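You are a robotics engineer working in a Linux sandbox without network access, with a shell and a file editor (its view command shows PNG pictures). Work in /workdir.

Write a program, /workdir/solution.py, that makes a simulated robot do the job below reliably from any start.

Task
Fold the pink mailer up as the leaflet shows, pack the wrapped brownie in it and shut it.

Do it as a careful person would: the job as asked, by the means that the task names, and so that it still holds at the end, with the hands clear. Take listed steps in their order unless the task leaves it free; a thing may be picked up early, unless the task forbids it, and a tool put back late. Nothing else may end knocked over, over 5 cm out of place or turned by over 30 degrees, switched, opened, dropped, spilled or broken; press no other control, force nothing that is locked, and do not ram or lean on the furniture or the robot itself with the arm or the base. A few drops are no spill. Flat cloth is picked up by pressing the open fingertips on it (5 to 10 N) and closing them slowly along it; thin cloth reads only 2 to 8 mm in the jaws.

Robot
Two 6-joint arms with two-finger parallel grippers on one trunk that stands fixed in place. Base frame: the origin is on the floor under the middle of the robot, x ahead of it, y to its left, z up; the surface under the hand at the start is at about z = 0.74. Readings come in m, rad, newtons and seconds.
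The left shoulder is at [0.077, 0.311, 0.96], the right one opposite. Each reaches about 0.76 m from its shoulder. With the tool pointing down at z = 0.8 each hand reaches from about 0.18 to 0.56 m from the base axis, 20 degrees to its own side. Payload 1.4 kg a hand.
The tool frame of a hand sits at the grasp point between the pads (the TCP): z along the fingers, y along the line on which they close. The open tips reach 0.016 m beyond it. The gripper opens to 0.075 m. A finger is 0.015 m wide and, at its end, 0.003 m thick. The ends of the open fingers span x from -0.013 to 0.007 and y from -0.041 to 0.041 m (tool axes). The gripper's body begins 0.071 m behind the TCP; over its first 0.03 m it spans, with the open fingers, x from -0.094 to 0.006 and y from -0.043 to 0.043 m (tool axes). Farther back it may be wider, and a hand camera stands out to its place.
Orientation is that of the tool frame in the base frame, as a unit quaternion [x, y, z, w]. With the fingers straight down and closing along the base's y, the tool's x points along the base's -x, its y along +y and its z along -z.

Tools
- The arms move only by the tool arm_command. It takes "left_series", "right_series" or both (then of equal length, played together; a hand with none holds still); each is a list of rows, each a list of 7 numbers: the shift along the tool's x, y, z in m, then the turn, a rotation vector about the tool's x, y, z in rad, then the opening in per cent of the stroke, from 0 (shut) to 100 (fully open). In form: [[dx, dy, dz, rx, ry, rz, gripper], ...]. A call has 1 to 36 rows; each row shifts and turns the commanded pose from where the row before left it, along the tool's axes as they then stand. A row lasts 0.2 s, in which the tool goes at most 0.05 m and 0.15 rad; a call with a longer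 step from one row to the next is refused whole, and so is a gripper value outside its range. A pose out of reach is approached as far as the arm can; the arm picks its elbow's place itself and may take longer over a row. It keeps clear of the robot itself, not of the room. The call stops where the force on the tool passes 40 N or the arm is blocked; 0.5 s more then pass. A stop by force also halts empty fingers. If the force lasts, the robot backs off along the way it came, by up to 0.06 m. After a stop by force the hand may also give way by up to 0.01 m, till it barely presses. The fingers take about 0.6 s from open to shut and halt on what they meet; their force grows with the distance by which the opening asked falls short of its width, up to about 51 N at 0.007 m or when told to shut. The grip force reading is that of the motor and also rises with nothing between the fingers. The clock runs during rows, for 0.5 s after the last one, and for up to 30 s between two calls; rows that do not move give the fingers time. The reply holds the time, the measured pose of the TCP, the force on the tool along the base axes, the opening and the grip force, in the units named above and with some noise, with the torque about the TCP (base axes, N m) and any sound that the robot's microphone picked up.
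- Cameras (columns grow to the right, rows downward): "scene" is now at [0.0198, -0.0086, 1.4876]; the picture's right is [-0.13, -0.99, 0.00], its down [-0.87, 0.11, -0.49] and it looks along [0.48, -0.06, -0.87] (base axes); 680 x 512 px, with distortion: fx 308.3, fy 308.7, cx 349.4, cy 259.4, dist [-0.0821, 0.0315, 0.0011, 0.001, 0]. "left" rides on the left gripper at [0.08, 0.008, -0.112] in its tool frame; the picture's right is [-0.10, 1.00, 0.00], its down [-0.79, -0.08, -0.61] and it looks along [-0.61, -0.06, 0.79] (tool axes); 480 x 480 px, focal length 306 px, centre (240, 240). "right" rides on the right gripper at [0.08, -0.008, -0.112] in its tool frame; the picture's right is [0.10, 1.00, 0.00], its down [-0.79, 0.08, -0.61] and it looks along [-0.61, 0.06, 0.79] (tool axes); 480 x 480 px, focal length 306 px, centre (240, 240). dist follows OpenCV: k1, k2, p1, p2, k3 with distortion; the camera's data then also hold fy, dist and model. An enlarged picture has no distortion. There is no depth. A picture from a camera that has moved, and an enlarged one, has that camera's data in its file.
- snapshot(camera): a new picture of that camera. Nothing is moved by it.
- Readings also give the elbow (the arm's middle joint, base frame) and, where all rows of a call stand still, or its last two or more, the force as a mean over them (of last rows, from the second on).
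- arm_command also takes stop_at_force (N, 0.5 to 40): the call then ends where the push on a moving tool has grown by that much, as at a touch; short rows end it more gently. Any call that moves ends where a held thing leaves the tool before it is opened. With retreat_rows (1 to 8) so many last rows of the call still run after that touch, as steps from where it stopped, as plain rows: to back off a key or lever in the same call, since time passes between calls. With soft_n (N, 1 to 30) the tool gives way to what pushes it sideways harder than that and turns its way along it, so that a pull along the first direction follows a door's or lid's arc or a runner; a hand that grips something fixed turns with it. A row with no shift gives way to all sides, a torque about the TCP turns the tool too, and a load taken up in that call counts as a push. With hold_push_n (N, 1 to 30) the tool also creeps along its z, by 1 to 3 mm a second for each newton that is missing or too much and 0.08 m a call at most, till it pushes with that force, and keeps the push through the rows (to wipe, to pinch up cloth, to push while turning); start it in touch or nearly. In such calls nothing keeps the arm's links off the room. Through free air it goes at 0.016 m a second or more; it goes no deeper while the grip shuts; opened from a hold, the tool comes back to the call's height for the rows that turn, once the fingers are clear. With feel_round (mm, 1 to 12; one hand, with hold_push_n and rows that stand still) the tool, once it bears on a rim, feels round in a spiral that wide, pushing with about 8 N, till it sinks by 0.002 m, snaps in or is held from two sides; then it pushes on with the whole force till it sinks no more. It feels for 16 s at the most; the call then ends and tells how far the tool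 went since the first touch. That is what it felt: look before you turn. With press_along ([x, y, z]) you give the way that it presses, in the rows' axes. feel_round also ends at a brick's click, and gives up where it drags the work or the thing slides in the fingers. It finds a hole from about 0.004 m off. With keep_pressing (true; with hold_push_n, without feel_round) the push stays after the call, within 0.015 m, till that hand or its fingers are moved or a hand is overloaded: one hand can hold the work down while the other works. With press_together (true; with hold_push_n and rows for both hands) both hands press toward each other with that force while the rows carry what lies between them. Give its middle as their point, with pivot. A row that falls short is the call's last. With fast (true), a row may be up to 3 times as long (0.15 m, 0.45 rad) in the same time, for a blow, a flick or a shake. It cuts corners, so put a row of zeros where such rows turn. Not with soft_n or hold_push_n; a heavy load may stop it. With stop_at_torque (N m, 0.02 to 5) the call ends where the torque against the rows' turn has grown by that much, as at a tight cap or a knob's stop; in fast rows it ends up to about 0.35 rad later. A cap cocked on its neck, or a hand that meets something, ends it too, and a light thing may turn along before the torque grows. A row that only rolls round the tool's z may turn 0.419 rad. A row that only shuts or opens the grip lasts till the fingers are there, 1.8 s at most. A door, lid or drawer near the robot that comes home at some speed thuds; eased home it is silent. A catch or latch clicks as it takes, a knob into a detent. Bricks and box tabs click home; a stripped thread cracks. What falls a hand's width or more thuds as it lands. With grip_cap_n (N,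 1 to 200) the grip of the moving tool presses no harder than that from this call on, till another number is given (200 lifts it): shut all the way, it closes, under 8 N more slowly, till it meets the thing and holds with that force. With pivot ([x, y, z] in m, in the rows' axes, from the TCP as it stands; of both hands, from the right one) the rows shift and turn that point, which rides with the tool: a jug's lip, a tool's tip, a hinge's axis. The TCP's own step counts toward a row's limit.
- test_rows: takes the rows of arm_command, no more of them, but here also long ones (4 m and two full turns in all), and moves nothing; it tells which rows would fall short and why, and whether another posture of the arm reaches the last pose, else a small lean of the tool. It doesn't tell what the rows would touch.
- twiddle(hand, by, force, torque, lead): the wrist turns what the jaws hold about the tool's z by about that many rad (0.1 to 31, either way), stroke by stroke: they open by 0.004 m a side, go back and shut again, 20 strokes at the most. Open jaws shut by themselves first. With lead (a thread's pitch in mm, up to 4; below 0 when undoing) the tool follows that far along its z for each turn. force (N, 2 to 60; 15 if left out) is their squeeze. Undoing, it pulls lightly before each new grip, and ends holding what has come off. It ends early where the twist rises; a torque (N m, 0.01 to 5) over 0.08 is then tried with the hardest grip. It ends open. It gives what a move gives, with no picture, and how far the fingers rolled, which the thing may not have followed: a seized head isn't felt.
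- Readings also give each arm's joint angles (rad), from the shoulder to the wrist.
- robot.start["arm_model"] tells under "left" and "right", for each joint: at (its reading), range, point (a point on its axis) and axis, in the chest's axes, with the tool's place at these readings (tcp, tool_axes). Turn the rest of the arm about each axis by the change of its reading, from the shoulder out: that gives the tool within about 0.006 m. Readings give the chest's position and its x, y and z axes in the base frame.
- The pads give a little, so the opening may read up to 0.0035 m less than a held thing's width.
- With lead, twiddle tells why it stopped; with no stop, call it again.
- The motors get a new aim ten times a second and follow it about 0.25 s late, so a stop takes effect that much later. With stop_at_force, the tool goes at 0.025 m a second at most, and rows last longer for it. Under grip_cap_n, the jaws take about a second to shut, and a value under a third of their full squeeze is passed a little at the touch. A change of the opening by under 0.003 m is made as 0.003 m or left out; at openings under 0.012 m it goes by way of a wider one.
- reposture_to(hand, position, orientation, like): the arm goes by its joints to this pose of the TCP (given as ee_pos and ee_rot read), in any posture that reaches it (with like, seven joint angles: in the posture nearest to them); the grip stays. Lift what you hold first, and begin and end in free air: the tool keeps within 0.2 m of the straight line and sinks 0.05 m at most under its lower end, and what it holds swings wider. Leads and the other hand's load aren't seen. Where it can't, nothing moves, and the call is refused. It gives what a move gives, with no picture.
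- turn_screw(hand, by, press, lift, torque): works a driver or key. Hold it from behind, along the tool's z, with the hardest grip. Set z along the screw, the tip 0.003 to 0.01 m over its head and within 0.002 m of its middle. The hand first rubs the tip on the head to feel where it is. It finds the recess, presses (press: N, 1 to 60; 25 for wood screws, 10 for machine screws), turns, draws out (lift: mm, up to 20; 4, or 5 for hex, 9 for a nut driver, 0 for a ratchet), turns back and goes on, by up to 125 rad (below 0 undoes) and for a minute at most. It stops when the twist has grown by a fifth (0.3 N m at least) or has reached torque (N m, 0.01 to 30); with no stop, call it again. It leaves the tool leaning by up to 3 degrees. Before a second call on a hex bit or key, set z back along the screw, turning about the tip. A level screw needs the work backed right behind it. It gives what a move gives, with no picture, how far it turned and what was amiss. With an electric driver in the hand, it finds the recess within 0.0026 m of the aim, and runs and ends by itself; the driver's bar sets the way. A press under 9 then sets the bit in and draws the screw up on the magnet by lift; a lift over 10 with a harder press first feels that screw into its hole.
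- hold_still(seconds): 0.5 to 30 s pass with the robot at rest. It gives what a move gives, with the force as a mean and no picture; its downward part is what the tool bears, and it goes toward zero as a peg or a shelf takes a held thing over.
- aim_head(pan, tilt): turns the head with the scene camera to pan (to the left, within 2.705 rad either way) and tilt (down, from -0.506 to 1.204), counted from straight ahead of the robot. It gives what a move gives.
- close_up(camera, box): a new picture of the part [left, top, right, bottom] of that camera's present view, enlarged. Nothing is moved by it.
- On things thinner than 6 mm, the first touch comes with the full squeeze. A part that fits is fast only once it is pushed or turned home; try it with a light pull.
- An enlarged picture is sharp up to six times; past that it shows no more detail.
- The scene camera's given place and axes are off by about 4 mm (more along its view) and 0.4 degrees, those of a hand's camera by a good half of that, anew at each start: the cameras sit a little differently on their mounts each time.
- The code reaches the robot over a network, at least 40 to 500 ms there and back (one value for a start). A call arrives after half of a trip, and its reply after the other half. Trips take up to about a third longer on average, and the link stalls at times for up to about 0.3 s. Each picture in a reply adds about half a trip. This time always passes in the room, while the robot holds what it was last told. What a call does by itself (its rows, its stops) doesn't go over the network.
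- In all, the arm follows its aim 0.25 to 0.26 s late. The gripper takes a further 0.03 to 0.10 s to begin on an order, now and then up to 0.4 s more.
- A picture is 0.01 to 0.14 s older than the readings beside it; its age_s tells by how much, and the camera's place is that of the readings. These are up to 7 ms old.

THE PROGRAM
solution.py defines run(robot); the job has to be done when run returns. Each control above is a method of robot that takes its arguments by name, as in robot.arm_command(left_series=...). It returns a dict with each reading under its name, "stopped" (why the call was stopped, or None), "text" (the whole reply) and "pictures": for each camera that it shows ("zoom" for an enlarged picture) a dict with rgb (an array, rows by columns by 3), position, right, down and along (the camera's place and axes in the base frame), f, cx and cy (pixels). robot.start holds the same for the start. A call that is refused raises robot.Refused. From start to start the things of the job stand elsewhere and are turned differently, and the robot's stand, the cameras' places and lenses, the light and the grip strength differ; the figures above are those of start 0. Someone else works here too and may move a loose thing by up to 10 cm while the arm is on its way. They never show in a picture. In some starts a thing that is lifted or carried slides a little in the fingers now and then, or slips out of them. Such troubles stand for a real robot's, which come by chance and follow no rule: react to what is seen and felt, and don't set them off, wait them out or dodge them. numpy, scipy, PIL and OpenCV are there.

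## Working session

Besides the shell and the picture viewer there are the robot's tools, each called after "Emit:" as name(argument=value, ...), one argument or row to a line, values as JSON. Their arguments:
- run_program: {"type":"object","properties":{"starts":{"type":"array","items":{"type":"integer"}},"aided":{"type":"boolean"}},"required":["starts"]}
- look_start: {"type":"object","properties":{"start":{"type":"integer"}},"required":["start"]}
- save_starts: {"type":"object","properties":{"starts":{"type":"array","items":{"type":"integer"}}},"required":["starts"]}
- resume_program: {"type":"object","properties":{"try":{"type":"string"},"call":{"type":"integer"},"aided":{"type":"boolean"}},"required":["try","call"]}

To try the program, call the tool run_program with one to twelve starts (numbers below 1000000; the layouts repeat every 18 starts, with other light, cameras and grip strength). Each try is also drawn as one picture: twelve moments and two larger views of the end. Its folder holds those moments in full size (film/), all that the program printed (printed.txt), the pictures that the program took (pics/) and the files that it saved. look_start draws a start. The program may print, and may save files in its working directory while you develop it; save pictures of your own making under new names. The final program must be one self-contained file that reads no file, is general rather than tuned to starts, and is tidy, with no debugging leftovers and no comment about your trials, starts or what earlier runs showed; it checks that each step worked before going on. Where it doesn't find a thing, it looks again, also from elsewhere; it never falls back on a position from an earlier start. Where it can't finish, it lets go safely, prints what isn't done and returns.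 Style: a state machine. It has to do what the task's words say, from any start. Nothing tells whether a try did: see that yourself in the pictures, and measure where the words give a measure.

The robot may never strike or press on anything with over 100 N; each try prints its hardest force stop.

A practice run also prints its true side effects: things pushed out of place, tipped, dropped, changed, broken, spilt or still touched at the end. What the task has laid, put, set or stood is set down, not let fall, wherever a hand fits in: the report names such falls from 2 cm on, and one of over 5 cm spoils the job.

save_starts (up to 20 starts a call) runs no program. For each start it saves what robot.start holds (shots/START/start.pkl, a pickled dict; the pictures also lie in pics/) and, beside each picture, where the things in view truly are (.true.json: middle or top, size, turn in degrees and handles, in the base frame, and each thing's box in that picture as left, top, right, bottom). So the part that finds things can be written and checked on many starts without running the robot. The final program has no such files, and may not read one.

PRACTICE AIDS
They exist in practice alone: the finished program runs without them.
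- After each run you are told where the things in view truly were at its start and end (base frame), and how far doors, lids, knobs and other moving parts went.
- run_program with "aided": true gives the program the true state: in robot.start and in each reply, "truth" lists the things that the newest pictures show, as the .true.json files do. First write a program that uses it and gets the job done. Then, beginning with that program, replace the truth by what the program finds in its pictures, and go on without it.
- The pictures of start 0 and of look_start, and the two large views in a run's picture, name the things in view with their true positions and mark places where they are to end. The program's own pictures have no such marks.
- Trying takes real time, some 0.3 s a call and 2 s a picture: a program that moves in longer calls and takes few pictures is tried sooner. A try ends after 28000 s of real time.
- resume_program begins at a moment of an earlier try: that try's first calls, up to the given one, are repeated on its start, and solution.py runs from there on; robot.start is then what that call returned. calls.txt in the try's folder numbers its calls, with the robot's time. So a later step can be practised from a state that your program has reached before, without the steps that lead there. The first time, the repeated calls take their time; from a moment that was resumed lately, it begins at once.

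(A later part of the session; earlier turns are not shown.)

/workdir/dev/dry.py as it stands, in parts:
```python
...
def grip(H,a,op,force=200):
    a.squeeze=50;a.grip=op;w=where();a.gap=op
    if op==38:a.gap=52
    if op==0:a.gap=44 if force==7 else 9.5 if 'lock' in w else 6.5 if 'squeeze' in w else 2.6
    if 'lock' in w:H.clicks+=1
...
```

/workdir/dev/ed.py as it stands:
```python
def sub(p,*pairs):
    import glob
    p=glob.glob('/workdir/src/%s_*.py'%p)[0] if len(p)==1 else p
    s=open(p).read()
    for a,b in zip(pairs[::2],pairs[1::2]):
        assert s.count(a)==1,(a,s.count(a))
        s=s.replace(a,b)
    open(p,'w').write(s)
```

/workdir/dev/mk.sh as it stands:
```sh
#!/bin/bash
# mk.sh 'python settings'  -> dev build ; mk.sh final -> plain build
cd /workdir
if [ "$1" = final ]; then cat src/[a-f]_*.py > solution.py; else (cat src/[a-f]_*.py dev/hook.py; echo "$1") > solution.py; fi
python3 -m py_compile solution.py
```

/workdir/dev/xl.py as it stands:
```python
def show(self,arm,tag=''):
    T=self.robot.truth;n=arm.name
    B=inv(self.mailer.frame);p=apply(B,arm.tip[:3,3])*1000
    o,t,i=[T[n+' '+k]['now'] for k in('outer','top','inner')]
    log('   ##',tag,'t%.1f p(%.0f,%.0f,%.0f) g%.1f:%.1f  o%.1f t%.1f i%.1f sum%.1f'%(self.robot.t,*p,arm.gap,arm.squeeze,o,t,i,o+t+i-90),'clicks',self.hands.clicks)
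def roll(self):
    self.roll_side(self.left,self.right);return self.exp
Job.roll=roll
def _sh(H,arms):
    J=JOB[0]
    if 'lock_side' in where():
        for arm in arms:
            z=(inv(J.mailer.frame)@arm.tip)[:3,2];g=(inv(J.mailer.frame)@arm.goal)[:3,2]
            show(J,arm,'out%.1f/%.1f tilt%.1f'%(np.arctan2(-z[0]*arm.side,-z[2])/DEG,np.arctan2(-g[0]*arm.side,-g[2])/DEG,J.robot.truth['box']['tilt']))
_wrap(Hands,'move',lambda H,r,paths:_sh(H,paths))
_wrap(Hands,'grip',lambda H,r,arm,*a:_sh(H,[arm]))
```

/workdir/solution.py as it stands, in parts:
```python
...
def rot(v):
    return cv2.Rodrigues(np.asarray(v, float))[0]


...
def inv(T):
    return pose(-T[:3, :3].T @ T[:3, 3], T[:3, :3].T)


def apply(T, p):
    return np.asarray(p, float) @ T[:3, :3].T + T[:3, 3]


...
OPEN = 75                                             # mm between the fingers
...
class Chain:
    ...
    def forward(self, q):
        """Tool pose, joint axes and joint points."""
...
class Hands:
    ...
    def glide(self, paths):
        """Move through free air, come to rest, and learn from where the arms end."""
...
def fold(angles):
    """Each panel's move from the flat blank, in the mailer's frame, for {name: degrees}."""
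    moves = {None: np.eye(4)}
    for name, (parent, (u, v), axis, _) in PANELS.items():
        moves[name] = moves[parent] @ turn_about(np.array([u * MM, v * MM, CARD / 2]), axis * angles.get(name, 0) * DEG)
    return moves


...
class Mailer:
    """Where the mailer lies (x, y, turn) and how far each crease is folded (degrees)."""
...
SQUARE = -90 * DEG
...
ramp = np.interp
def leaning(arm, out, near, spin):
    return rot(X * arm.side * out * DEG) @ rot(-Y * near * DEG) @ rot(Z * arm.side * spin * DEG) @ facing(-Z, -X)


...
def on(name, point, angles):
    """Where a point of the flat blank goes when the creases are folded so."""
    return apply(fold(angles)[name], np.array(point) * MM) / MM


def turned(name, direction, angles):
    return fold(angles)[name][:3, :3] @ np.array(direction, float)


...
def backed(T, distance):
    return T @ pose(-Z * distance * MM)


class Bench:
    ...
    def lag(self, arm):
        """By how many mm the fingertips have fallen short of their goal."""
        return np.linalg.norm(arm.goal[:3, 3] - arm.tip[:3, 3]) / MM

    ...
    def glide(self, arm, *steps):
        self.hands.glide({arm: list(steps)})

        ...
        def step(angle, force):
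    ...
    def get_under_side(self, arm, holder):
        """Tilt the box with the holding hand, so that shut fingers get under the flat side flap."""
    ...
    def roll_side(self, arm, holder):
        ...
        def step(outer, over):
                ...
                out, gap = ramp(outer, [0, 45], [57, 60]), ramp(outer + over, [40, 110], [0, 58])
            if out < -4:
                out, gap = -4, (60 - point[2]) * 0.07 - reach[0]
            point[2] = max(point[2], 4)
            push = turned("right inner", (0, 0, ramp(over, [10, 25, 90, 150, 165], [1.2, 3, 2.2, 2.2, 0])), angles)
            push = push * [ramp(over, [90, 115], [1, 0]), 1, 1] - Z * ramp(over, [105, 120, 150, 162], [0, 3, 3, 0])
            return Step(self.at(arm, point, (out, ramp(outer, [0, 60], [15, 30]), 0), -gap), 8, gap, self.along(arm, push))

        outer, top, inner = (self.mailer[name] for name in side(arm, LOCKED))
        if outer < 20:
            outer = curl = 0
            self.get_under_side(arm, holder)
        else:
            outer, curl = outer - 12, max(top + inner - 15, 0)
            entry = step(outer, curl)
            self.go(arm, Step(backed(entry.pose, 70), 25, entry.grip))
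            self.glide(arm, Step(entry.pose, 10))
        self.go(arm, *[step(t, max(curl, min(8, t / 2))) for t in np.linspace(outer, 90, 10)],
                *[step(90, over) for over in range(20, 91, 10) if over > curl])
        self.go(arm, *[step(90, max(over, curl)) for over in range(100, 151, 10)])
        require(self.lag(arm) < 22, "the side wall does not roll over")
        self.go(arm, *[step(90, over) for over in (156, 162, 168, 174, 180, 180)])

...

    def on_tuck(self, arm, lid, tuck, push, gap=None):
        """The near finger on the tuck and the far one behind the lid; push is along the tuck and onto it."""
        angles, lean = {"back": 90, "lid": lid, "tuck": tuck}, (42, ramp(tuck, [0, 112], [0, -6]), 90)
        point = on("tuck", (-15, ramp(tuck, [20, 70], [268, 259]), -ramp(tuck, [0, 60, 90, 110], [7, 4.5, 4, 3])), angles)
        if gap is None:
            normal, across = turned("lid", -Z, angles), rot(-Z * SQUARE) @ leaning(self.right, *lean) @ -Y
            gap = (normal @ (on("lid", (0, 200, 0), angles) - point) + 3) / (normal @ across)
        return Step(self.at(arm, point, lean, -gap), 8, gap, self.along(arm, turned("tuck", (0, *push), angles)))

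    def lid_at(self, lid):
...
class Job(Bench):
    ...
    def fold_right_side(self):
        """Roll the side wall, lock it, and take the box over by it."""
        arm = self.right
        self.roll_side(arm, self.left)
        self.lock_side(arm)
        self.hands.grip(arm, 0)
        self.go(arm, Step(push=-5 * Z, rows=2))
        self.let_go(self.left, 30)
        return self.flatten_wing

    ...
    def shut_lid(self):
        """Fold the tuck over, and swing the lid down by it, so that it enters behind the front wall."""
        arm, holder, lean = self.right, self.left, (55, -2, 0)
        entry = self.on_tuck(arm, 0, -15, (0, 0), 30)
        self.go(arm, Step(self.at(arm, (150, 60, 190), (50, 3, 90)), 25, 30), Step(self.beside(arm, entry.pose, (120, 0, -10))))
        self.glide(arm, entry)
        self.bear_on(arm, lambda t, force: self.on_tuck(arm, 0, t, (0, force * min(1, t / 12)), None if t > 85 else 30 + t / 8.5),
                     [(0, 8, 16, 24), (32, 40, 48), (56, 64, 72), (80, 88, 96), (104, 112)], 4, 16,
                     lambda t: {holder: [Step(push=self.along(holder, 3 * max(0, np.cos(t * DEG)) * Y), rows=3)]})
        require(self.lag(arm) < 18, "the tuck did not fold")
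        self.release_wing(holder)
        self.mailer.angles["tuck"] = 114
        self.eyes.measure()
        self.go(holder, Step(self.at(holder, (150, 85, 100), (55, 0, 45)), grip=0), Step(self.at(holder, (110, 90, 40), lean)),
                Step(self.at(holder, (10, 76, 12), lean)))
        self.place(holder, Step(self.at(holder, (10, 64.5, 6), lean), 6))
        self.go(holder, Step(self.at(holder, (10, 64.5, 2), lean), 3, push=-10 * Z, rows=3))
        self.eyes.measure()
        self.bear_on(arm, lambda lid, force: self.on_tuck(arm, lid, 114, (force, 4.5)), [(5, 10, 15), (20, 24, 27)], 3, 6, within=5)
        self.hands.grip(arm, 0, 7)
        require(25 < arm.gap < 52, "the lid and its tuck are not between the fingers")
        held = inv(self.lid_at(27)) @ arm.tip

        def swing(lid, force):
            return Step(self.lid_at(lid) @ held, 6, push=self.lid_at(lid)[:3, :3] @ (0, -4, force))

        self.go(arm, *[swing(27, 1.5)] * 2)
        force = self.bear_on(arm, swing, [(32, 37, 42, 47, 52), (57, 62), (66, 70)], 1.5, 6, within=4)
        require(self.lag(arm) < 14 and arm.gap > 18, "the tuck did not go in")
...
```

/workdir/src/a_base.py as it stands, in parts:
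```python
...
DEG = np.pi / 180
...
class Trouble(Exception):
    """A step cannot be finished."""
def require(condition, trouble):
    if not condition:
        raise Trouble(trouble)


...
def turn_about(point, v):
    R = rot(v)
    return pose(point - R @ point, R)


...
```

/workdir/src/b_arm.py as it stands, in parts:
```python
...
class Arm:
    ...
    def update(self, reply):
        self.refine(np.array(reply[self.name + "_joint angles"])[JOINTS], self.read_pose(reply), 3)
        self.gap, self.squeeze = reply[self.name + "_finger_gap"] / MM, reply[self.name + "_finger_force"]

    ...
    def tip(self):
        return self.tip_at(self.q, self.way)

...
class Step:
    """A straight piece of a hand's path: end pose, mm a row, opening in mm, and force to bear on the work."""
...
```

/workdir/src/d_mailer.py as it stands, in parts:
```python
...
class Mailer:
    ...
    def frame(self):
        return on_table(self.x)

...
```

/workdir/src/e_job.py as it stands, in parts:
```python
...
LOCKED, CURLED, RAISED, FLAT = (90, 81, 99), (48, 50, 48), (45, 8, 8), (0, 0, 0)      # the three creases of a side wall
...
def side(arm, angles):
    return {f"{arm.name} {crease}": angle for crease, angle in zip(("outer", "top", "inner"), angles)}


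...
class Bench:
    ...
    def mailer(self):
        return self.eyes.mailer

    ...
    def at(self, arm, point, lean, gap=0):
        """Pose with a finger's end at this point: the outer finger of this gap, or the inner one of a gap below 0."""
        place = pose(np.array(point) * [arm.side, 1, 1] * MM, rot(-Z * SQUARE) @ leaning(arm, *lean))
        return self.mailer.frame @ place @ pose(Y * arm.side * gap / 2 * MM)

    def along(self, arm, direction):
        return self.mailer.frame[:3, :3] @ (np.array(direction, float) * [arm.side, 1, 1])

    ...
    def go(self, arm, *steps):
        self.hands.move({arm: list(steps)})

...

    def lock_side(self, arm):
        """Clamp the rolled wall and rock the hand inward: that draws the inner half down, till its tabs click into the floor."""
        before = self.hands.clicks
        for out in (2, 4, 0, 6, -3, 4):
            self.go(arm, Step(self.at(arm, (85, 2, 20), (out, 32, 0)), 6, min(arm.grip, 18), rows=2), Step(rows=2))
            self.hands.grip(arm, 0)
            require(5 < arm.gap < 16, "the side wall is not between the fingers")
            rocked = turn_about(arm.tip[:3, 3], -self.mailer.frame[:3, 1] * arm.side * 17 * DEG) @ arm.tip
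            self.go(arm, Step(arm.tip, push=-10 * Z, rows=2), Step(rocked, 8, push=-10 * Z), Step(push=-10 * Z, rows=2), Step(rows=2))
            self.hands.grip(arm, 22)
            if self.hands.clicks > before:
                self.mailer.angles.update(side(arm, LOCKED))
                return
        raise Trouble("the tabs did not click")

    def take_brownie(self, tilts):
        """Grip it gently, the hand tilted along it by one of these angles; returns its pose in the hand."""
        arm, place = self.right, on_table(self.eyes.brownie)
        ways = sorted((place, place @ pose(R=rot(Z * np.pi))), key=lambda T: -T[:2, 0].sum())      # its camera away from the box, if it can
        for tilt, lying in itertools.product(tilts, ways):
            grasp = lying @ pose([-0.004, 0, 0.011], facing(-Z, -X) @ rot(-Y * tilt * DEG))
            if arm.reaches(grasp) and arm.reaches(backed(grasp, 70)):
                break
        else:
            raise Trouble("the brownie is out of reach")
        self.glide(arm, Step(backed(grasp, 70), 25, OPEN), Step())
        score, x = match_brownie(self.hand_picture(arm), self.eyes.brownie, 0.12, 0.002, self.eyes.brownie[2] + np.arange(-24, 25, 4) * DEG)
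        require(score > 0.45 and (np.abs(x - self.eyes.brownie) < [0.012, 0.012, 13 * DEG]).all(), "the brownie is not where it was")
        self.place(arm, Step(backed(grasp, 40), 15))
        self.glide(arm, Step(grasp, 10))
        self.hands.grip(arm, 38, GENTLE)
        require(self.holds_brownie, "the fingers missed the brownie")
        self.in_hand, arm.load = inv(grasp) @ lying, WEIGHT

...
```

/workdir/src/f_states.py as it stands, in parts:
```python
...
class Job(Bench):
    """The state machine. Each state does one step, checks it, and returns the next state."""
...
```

```bash
cd /workdir; grep -E "##|>>|==|restored|Error" runs/088*/log.txt; tail -2 runs/088*/log.txt
```

```text
restored /workdir/state/exp_243_693.6_266979775678.pkl 0.0000
== exp call 243 t 693.6
   ## out2.2/2.0 tilt0.0 t703.6 p(-83,3,24) g14.7:1.2  o89.3 t72.9 i99.7 sum171.9 clicks 2
   ## out2.4/2.0 tilt2.0 t705.3 p(-83,4,24) g8.3:56.9  o89.9 t72.9 i107.3 sum180.1 clicks 2
   ## out-5.9/-14.6 tilt2.0 t709.3 p(-49,12,29) g9.3:57.2  o90.4 t76.6 i103.7 sum180.7 clicks 2
   ## out-13.3/-14.6 tilt0.0 t710.8 p(-73,12,30) g22.1:0.4  o89.6 t78.7 i100.5 sum178.8 clicks 2
   >> 252 ['heard: click, click']
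   ## out4.0/4.0 tilt0.0 t714.4 p(-84,2,20) g19.2:0.1  o89.6 t80.9 i98.3 sum178.8 clicks 4
   ## out4.0/4.0 tilt4.0 t716.0 p(-84,2,21) g8.6:57.1  o89.7 t81.6 i98.8 sum180.1 clicks 4
   ## out-5.5/-13.0 tilt2.0 t719.9 p(-56,9,25) g9.0:56.5  o90.4 t84.1 i96.4 sum180.9 clicks 4
   ## out-11.3/-13.0 tilt0.0 t721.6 p(-74,12,28) g22.1:0.1  o89.6 t83.9 i95.3 sum178.8 clicks 4
   ## out-11.3/-13.0 tilt0.0 t721.6 p(-74,12,28) g22.1:0.1  o89.6 t83.9 i95.3 sum178.8 clicks 4
256 exp:1842 L(-83,5,23) m(2,0,1) g22 box(408,-10,741,-94,0) 
```

```bash
cd /workdir && python3 - <<'E'
exec(open('dev/ed.py').read())
s=open('src/e_job.py').read()
a=s.index('    def lock_side');b=s.index('    def take_brownie')
s=s[:a]+'''    def lock_side(self, arm):
        """Clamp the rolled wall and rock the hand inward: that draws the inner half down, till its tabs click into the floor."""
        before, push = self.hands.clicks, self.along(arm, (5.5, 0, -10))
        for out in (5, 7, 0, 7, -2, 7):
            self.go(arm, Step(self.at(arm, (85, 2, 20), (out, 32, 0)), 6, min(arm.grip, 18), rows=2), Step(rows=2))
            self.hands.grip(arm, 0)
            require(5 < arm.gap < 17, "the side wall is not between the fingers")
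            rocked = turn_about(arm.tip[:3, 3], -self.mailer.frame[:3, 1] * arm.side * (out + 6) * DEG) @ arm.tip
            self.go(arm, Step(arm.tip, push=-10 * Z, rows=2), Step(rocked, 8, push=push), Step(push=push, rows=2))
            self.go(arm, Step(arm.tip, rows=2))
            self.hands.grip(arm, 20)
            if self.hands.clicks > before:
                self.mailer.angles.update(side(arm, LOCKED))
                return
        raise Trouble("the tabs did not click")

'''+s[b:]
open('src/e_job.py','w').write(s)
E
cat > dev/x.py <<'E'
def exp(self):
    self.lock_side(self.left)
    self.go(self.left,Step(self.at(self.left,(85,5,22),(0,38,0)),6),Step(rows=2))
Job.exp=exp;FORCE='exp'
E
dev/mk.sh "$(cat dev/xl.py dev/x.py)"
```

```text
(no output)
```

Emit:
resume_program(
  try="083_start7",
  call=243,
  aided=true,
)

```text
start 7: the program ran to its end; ended at 718 s after 11 calls; force stops 0; side effects: mailer right side is still touched; mailer right inner is still touched; mailer left side is still touched; picture: runs/089_start7/film.png
truly, at the start (base frame, m): pink mailer middle [0.411, 0.009, 0.741], turned -97.0 degrees; wrapped brownie middle [0.539, -0.218, 0.754], turned -10.0 degrees; pink mailer inside top [0.414, 0.008, 0.743], turned -97.0 degrees; pink mailer left front ear middle [0.341, 0.128, 0.741], turned to -0.0 degrees (shut 90.0, open 0.0); pink mailer front wall middle [0.326, 0.02, 0.741], turned to 0.0 degrees (shut 90.0, open 0.0); pink mailer left outer wall middle [0.425, 0.125, 0.741], turned to -0.0 degrees (shut 90.0, open 0.0); pink mailer left wall top middle [0.43, 0.157, 0.741], turned to 0.0 degrees (shut 90.0, open 0.0); pink mailer left inner wall middle [0.434, 0.189, 0.741], turned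 to 0.0 degrees (shut 90.0, open 0.0); pink mailer left back ear middle [0.508, 0.107, 0.741], turned to 0.0 degrees (shut 90.0, open 0.0); pink mailer right front ear middle [0.313, -0.089, 0.741], turned to -0.0 degrees (shut 90.0, open 0.0); pink mailer back wall middle [0.495, -0.002, 0.741], turned to -0.0 degrees (shut 90.0, open 0.0); pink mailer right outer wall middle [0.396, -0.108, 0.741], turned to -0.0 degrees (shut 90.0, open 0.0); pink mailer right wall top middle [0.391, -0.14, 0.741], turned to 0.0 degrees (shut 90.0, open 0.0); pink mailer left lid wing middle [0.592, 0.085, 0.741], turned to 0.0 degrees (shut 90.0, open 0.0); pink mailer right back ear middle [0.48, -0.111, 0.741], turned to 0.0 degrees (shut 90.0, open 0.0); pink mailer lid middle [0.579, -0.013, 0.741], turned to -0.0 degrees (shut 90.0, open 0.0)
truly, at the end (base frame, m): pink mailer middle [0.395, -0.001, 0.741], turned -90.0 degrees; wrapped brownie middle [0.539, -0.218, 0.754], turned -10.0 degrees; pink mailer inside top [0.399, -0.001, 0.743], turned -90.0 degrees; pink mailer left inner wall middle [0.396, 0.081, 0.771], turned to 92.2 degrees (shut 90.0, open 0.0); pink mailer right inner wall middle [0.395, -0.083, 0.772], turned to 97.8 degrees (shut 90.0, open 0.0); pink mailer right outer wall middle [0.395, -0.089, 0.771], turned to 90.1 degrees (shut 90.0, open 0.0); pink mailer left outer wall middle [0.396, 0.088, 0.771], turned to 89.5 degrees (shut 90.0, open 0.0); pink mailer right front ear middle [0.363, -0.086, 0.77], turned to 89.6 degrees (shut 90.0, open 0.0); pink mailer left front ear middle [0.363, 0.084, 0.77], turned to 89.5 degrees (shut 90.0, open 0.0); pink mailer left wall top middle [0.396, 0.084, 0.8], turned to 87.1 degrees (shut 90.0, open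 0.0); pink mailer right wall top middle [0.395, -0.085, 0.8], turned to 82.6 degrees (shut 90.0, open 0.0); pink mailer right back ear middle [0.427, -0.086, 0.77], turned to 89.6 degrees (shut 90.0, open 0.0); pink mailer front wall middle [0.338, -0.001, 0.77], turned to 88.5 degrees (shut 90.0, open 0.0); pink mailer back wall middle [0.453, -0.001, 0.771], turned to 88.5 degrees (shut 90.0, open 0.0); pink mailer left lid wing middle [0.456, 0.097, 0.855], turned to -0.2 degrees (shut 90.0, open 0.0); pink mailer right lid wing middle [0.455, -0.099, 0.855], turned to 1.2 degrees (shut 90.0, open 0.0)
truly, parts that move: pink mailer left front ear turns from 90 (shut) to 0 (open) degrees: -0 at the start, -0 to 90 on the way, 89.5 at the end; pink mailer front wall turns from 90 (shut) to 0 (open) degrees: 0 at the start, 0 to 88.9 on the way, 88.5 at the end; pink mailer left outer wall turns from 90 (shut) to 0 (open) degrees: -0 at the start, -0 to 90.5 on the way, 89.5 at the end; pink mailer left wall top turns from 90 (shut) to 0 (open) degrees: 0 at the start, 0 to 90 on the way, 87.1 at the end; pink mailer left inner wall turns from 90 (shut) to 0 (open) degrees: 0 at the start, 0 to 108.3 on the way, 92.2 at the end; pink mailer left back ear turns from 90 (shut) to 0 (open) degrees: 0 at the start, 0 to 0 on the way, 0 at the end; pink mailer right front ear turns from 90 (shut) to 0 (open) degrees: -0 at the start, -0 to 89.9 on the way, 89.6 at the end; pink mailer back wall turns from 90 (shut) to 0 (open) degrees: -0 at the start, -0 to 88.5 on the way, 88.5 at the end
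exp@243 254
```

```bash
cd /workdir; grep -E "##|>>|==|restored|Error" runs/089*/log.txt; tail -1 runs/089*/log.txt
```

```text
restored /workdir/state/exp_243_693.6_266979775678.pkl 0.0000
== exp call 243 t 693.6
   ## out5.4/5.0 tilt0.0 t696.2 p(-82,-3,23) g14.7:1.3  o89.3 t72.9 i99.7 sum171.9 clicks 2
   ## out5.4/5.0 tilt0.0 t697.9 p(-83,-2,23) g10.2:53.9  o89.7 t69.8 i108.3 sum177.8 clicks 2
   ## out-5.2/-5.6 tilt0.0 t701.0 p(-88,-6,20) g9.3:48.8  o90.4 t76.4 i103.9 sum180.7 clicks 2
   ## out-4.3/-5.2 tilt0.0 t702.8 p(-84,-3,24) g9.0:46.8  o90.4 t75.3 i105.0 sum180.7 clicks 2
   ## out-4.3/-5.2 tilt0.0 t704.8 p(-83,-3,24) g19.8:0.0  o89.6 t76.8 i102.3 sum178.7 clicks 2
   ## out6.8/7.0 tilt0.0 t707.4 p(-85,2,21) g19.8:0.1  o89.6 t77.8 i101.4 sum178.8 clicks 2
   >> 250 ['heard: click, click']
   ## out6.0/7.0 tilt1.0 t709.0 p(-88,3,21) g9.9:56.9  o89.5 t82.7 i97.7 sum179.9 clicks 4
   ## out-6.1/-7.0 tilt0.0 t712.2 p(-93,-1,18) g9.6:57.0  o90.5 t90.0 i90.6 sum181.1 clicks 4
   ## out-5.2/-6.1 tilt1.0 t713.6 p(-89,3,23) g9.0:57.3  o90.4 t88.3 i92.3 sum181.0 clicks 4
   ## out-5.1/-6.1 tilt0.0 t715.4 p(-89,3,23) g20.2:0.1  o89.5 t87.1 i92.2 sum178.8 clicks 4
254 exp:1841 L(-85,5,22) m(0,0,0) g20 
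```

```bash
cd /workdir && python3 - <<'E'
exec(open('dev/ed.py').read())
sub('e','''        outer, top, inner = (self.mailer[name] for name in side(arm, LOCKED))
        if outer < 20:
            outer = curl = 0
            self.get_under_side(arm, holder)
        else:
            outer, curl = outer - 12, max(top + inner - 15, 0)
            entry = step(outer, curl)
            self.go(arm, Step(backed(entry.pose, 70), 25, entry.grip))
            self.glide(arm, Step(entry.pose, 10))
        self.go(arm, *[step(t, max(curl, min(8, t / 2))) for t in np.linspace(outer, 90, 10)],
                *[step(90, over) for over in range(20, 91, 10) if over > curl])
''','''        def raising(outer):
            if curl < 45:
                return step(outer, max(curl, min(8, outer / 2)))
            angles = {"right outer": outer}               # once it is curled, only the outer half is pushed
            return Step(self.at(arm, on("right outer", (126, -5, -1.5), angles), (ramp(outer, [50, 90], [62, 42]), 30, 0), OPEN), 8, OPEN,
                        self.along(arm, turned("right outer", (0, 0, ramp(outer - first, [0, 20], [0, 4.5])), angles)))

        outer, top, inner = (self.mailer[name] for name in side(arm, LOCKED))
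        first, curl = (0, 0) if outer < 20 else (outer - 14, max(top + inner - 15, 0))
        if outer < 20:
            self.get_under_side(arm, holder)
        else:
            entry = raising(first)
            self.go(arm, Step(backed(entry.pose, 70), 25, entry.grip))
            self.glide(arm, Step(entry.pose, 10, entry.grip))
        self.go(arm, *map(raising, np.linspace(first, 90, 10)), *[step(90, over) for over in range(20, 91, 10) if over > curl])
''')
sub('f','''        self.lock_side(arm)
        self.hands.grip(arm, 0)
''','''        self.lock_side(arm)
        self.go(arm, Step(self.at(arm, (85, 5, 22), (0, 38, 0)), 6), Step(rows=2))
        self.hands.grip(arm, 0)
''')
sub('e','''    def on_tuck(self, arm, lid, tuck, push, gap=None):
        """The near finger on the tuck and the far one behind the lid; push is along the tuck and onto it."""
        angles, lean = {"back": 90, "lid": lid, "tuck": tuck}, (42, ramp(tuck, [0, 112], [0, -6]), 90)
        point = on("tuck", (-15, ramp(tuck, [20, 70], [268, 259]), -ramp(tuck, [0, 60, 90, 110], [7, 4.5, 4, 3])), angles)
        if gap is None:
            normal, across = turned("lid", -Z, angles), rot(-Z * SQUARE) @ leaning(self.right, *lean) @ -Y
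            gap = (normal @ (on("lid", (0, 200, 0), angles) - point) + 3) / (normal @ across)
        return Step(self.at(arm, point, lean, -gap), 8, gap, self.along(arm, turned("tuck", (0, *push), angles)))
''','''    def on_tuck(self, arm, lid, tuck, force, forward=0):
        """The near finger pushing on the tuck, and the far one, behind the lid, pushing that forward."""
        angles, lean = {"back": 90, "lid": lid, "tuck": tuck}, (42, ramp(tuck, [0, 112], [0, -6]), 90)
        depth = ramp(tuck, [20, 70], [268, 259]) - ramp(lid, [0, 15, 27], [0, 2, 5.5])
        point = on("tuck", (-15, depth, -ramp(tuck, [0, 60, 90, 110], [7, 4.5, 4, 3])), angles)
        gap = ramp(tuck, [0, 88, 96, 112], [30, 41, 41, 38.5])
        push = turned("tuck", force * Z, angles) + turned("lid", forward * Z, angles)
        return Step(self.at(arm, point, lean, -gap), 8, gap, self.along(arm, push))
''')
sub('f','self.on_tuck(arm, 0, -15, (0, 0), 30)','self.on_tuck(arm, 0, -15, 0)',
'self.on_tuck(arm, 0, t, (0, force * min(1, t / 12)), None if t > 85 else 30 + t / 8.5)','self.on_tuck(arm, 0, t, force * min(1, t / 12))',
'self.on_tuck(arm, lid, 114, (force, 4.5)), [(5, 10, 15), (20, 24, 27)], 3, 6, within=5)','self.on_tuck(arm, lid, 114, 4.8, force), [(5, 10, 15), (20, 24, 27)], 3, 6, within=5)',
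'require(25 < arm.gap < 52, "the lid and its tuck','require(25 < arm.gap < 47 and self.lag(arm) < 14, "the lid and its tuck')
E
cat > /tmp/t1.py <<'E'
import sys;sys.path.insert(0,'/workdir')
import os;os.chdir('/tmp')
from solution import *
class A:side=1
class B(Bench):
    def __init__(s):
        s.eyes=type('E',(),{})();s.eyes.mailer=Mailer((0,0,SQUARE));s.right=A()
b=B()
for lid,tuck in [(0,t) for t in (0,24,48,72,80,88,96,104,112)]+[(l,114) for l in (0,5,10,15,20,24,27)]:
    st=b.on_tuck(b.right,lid,tuck,4.8,3);B_=inv(b.mailer.frame)
    T=B_@st.pose;far=apply(T,[0,-st.grip/2000,0]);L=inv(fold({'back':90,'lid':lid})['lid'])
    print(lid,tuck,round(st.grip,1),apply(T,[0,st.grip/2000,0])*1000,'far in lid',apply(L,far)*1000,B_[:3,:3]@st.push)
E
dev/mk.sh 'MAXSET=3'; python3 /tmp/t1.py
```

```text
0 0 30.0 [-15.  65. 213.] far in lid [-15. 268. -37.] [-0.  -7.8  0. ]
0 24 33.0 [-15.   45.7 211.6] far in lid [-15.5 266.  -20.7] [ 0.  -7.4 -2. ]
0 48 36.0 [-15.   31.7 199.8] far in lid [-16.1 253.6  -9.7] [ 0.  -6.2 -3.6]
0 72 39.0 [-15.   24.8 185.2] far in lid [-16.8 238.2  -5.7] [-0.  -4.5 -4.6]
0 80 40.0 [-15.   22.8 180.5] far in lid [-17.  233.3  -4.7] [ 0.  -3.8 -4.7]
0 88 41.0 [-15.   21.5 175.6] far in lid [-17.3 228.1  -4.4] [-0.  -3.2 -4.8]
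0 96 41.0 [-15.   20.9 170.3] far in lid [-17.5 222.6  -3.8] [-0.  -2.5 -4.8]
0 104 39.8 [-15.   21.2 164.9] far in lid [-17.6 217.1  -2.7] [-0.  -1.8 -4.7]
0 112 38.5 [-15.   22.2 159.8] far in lid [-17.7 211.8  -2.5] [ 0.  -1.2 -4.5]
0 114 38.5 [-15.   22.5 158.6] far in lid [-17.7 210.6  -2.8] [ 0.  -1.  -4.4]
5 114 38.5 [-15.   14.6 155.6] far in lid [-17.7 207.5  -3. ] [-0.  -0.7 -4.5]
10 114 38.5 [-15.    6.9 151.9] far in lid [-17.7 204.5  -2.9] [ 0.  -0.3 -4.5]
15 114 38.5 [-15.   -0.4 147.7] far in lid [-17.7 201.6  -2.6] [ 0.   0.1 -4.5]
20 114 38.5 [-15.   -6.8 143.4] far in lid [-17.7 199.1  -2.6] [-0.   0.5 -4.5]
24 114 38.5 [-15.  -11.8 139.6] far in lid [-17.7 197.2  -2.5] [-0.   0.8 -4.4]
27 114 38.5 [-15.  -15.3 136.6] far in lid [-17.7 195.8  -2.3] [ 0.   1.1 -4.4]
```

```bash
cd /workdir && wc -l src/* && cat dev/mk.sh && cat dev/hook.py
```

```text
   83 src/a_base.py
  291 src/b_arm.py
  114 src/c_see.py
  359 src/d_mailer.py
  449 src/e_job.py
  430 src/f_states.py
 1726 total
#!/bin/bash
# mk.sh 'python settings'  -> dev build ; mk.sh final -> plain build
cd /workdir
if [ "$1" = final ]; then cat src/[a-f]_*.py > solution.py; else (cat src/[a-f]_*.py dev/hook.py; echo "$1") > solution.py; fi
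python3 -m py_compile solution.py


# ---- dev hooks
import pickle,glob,os,time,sys,traceback
np.set_printoptions(precision=1,suppress=True,linewidth=220)
SHORT={'pink mailer':'box','wrapped brownie':'brownie'}
KNOWN={'t','chest position','chest axes','head pan, tilt'}
ab=lambda n:''.join(w[0] for w in n.split()).upper() if ' ' in n else n
LOGF=open('log.txt','a')
def log(*a):print(*a,file=LOGF,flush=True)
class Spy:
    def __init__(s,robot): s.r=robot;s.start=robot.start;s.Refused=robot.Refused;s.n=0;s.truth={};s.said={};s.t=robot.start.get('t',0);s.eat(robot.start)
    def eat(s,r):
        for t in r.get('truth',[]):
            n=t['name'];n=SHORT.get(n,n.replace('pink mailer ','').replace(' wall','').replace('lid wing','wing').replace(' flap',''));s.truth[n]=dict(t,n=s.n)
        s.t=r.get('t',s.t);s.last=r
    def __getattr__(s,k):
        f=getattr(s.r,k)
        def g(**kw):
            s.n+=1;r=f(**kw);s.eat(r)
            snd=[l[:230] for l in r['text'].split('\n') if l.split(':')[0] not in KNOWN and not l.startswith(('left_','right_','right joints','left joints'))] if k=='arm_command' else []
            if snd:log('   >>',s.n,snd)
            return r
        return g
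    def ang(s):
        o=''
        for k in('box','brownie'):
            b=s.truth.get(k)
            if b:
                v=np.r_[np.array(b['centre'])*1000,b['yaw'],b['tilt']]
                if np.abs(v-s.said.get(k,0)).max()>1.5:s.said[k]=v;o+='%s(%.0f,%.0f,%.0f,%.0f,%.0f) '%(k,*v)
        return o+' '.join('%s=%.0f%s'%(ab(n),s.truth[n]['now'],'' if s.truth[n]['n']==s.n else '?') for n in NAMES if n in s.truth and 'now' in s.truth[n] and abs(s.truth[n]['now']-s.said.get(n,0))>=2 and not s.said.update({n:s.truth[n]['now']}))
JOB=[None]
def where():
    return '/'.join('%s:%d'%(f.name,f.lineno) for f in traceback.extract_stack()[:-2] if f.name not in('run','advance','go','glide','place','move','<module>','g','w','<lambda>') and 'solution' in f.filename)[-44:]
def _wrap(cls,name,after):
    f=getattr(cls,name)
    def w(s,*a,**k):
        try:r=f(s,*a,**k)
        except Trouble:after(s,None,*a,**k);raise
        after(s,r,*a,**k);return r
    setattr(cls,name,w)
def _hands(H,arms):
    J=JOB[0];B=inv(J.mailer.frame);f=lambda v:'(%.0f,%.0f,%.0f)'%tuple(v*1000)
    log(H.robot.n,where(),*['%s%s m%s g%.0f%s'%(a.name[0].upper(),f(apply(B,a.tip[:3,3])),f(B[:3,:3]@(a.tip[:3,3]-a.goal[:3,3])),a.gap,':%.0f'%a.squeeze if a.gap>1.2 and a.squeeze>2 else '')+(' F%.1f/%.0f'%(np.linalg.norm(a.push),np.linalg.norm(H.reply[a.name+'_force'])) if a.push.any() else '')+(' short%s way%s'%(np.round((a.planned-a.q)*a.way*1000).astype(int),a.way.astype(int)) if JOINTLOG and hasattr(a,'planned') else '') for a in arms],H.robot.ang())
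_wrap(Hands,'move',lambda H,r,paths:_hands(H,paths))
_wrap(Hands,'grip',lambda H,r,arm,*a:_hands(H,[arm]))
def _fit(E,m,guess,unknown):
    if m is None:return
    T=E.robot.truth;b=T.get('box');p=E.zoom
    e='' if not b else 'err%s '%((m.x-[*b['centre'][:2],b['yaw']*DEG])*[1000,1000,1/DEG])
    log(E.robot.n,'SEE',where()[-30:],m.x*[1000,1000,1/DEG],e+'met%.2f wr%.2f'%(m.met,m.wrong),' '.join('%s%.0f'%(ab(n),m[n])+('/%.0f'%T[n]['now'] if n in T else '') for n in NAMES[1:] if n in unknown or n in T and T[n]['n']==E.robot.n and abs(T[n]['now']-m[n])>6))
    im=p.rgb[...,::-1].copy()
    for o in outlines(m.frame,m.angles):cv2.polylines(im,[np.int32(p.project(o)*16)],True,(0,255,0),1,cv2.LINE_AA,4)
    cv2.putText(im,'%d %s'%(E.robot.n,JOB[0].state.__name__),(5,25),0,.8,(0,255,255),2);cv2.imwrite('s%04d.jpg'%E.robot.n,im)
_wrap(Eyes,'fit_mailer',_fit)
def _br(E,r,*a):
    b=E.robot.truth.get('brownie');log(E.robot.n,'BROWNIE',r,r and E.brownie*[1000,1000,1/DEG],b and (b['centre'],b['yaw'],b['tilt']))
_wrap(Eyes,'brownie_near',_br)
_wrap(Bench,'calibrate',lambda J,r,arms,views:log('CAL',r,[(a.known,(inv(a.tip_from_camera)@inv(a.mount)@pose(TIP))[:3,3]*-1000,a.terms[:3]*1000,a.terms[6:12]*1000) for a in arms]))
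def plain(o):return {k:v for k,v in o.__dict__.items() if k not in('robot','chain','hands','eyes','left','right','both','state','reply','zoom')}
def pack_(o):
    if isinstance(o,(Picture,Mailer,Table,Plan,Chain)):return ('@',type(o).__name__,{k:pack_(v) for k,v in o.__dict__.items() if not(isinstance(o,Picture) and k in('rgb','red','blue','rosy','brown','level','free')) and k!='source'})
    return {k:pack_(v) for k,v in o.items()} if isinstance(o,dict) else o
def unpack_(o):
    if isinstance(o,tuple) and len(o)==3 and isinstance(o[0],str) and o[0]=='@':x=object.__new__(globals()[o[1]]);x.__dict__.update(unpack_(o[2]));return x
    return {k:unpack_(v) for k,v in o.items()} if isinstance(o,dict) else o
def save(J):
    spy=J.robot;r=J.hands.reply
    d=dict(n=spy.n,t=spy.t,truth=spy.truth,state=J.state.__name__,job=plain(J),eyes=plain(J.eyes),hands=plain(J.hands),arms=[dict(plain(a),chain=a.chain) for a in J.hands.both],q=r['right_joint angles']+r['left_joint angles'])
    d['arms']=[pack_(a) for a in d['arms']]
    pickle.dump(pack_(d),open('/workdir/state/%s_%d_%.1f_%d.pkl'%(d['state'],spy.n,spy.t,time.time()*1e6%1e12),'wb'))
def restore(robot):
    st=robot.start;best=None
    for f in sorted(glob.glob('/workdir/state/*.pkl'),key=os.path.getmtime):
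        if abs(float(f.split('_')[-2])-st['t'])>40:continue
        d=pickle.load(open(f,'rb'));e=np.abs(np.array(d['q'])-(st['right_joint angles']+st['left_joint angles'])).max()+.002*abs(d['t']-st['t'])+100*np.abs(np.array(d['arms'][0]['chain'][2]['at'])-START_AT(st,d)).max()
        if best is None or e<=best[0]:best=(e,f,d)
    e,f,d=best;log('restored',f,'%.4f'%e);spy=Spy(robot);spy.n=d['n'];spy.truth={**d['truth']};spy.eat(st)
    def new(cls,x):o=object.__new__(cls);o.__dict__.update(unpack_(x));o.robot=spy;return o
    J=new(Job,d['job']);J.eyes=new(Eyes,d['eyes']);H=J.hands=new(Hands,d['hands']);H.both=H.left,H.right=J.left,J.right=tuple(new(Arm,a) for a in d['arms'])
    J.__dict__.setdefault('failed',None);J.__dict__.setdefault('creased',False);J.eyes.__dict__.setdefault('pan',0)
    H.take(dict(st,text=''));J.state=getattr(J,FORCE or d['state']);return J
START_AT=lambda st,d:np.array(d['arms'][0]['chain'][2]['at'])
JOINTLOG=0;FORCE=None;STOP=None;MAXSET=2
def run(robot):
    J=JOB[0]=restore(robot) if robot.start['t']>1 else Job(Spy(robot));s0=J.setbacks;path=[]
    try:
        while J.state and J.state.__name__!=STOP:
            if path:save(J)
            path.append('%s@%d'%(J.state.__name__[:9],J.robot.n));log('==',J.state.__name__,'call',J.robot.n,'t',J.robot.t);k=J.setbacks;J.advance()
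            if J.setbacks>k:log('!! SETBACK',J.robot.n)
            if J.setbacks-s0>=MAXSET:save(J);path.append('%s@%d'%(J.state.__name__[:9],J.robot.n));break
        else:
            if J.state:save(J)
    except BaseException:log(traceback.format_exc());print(traceback.format_exc()[-600:])
    print(*path,J.robot.n)
_mb=match_brownie
def match_brownie(picture,middle,half,*a):
    r=_mb(picture,middle,half,*a)
    if half==0.12:log('HOVER',r[0],(r[1]-middle)*[1000,1000,1/DEG])
    return r
```

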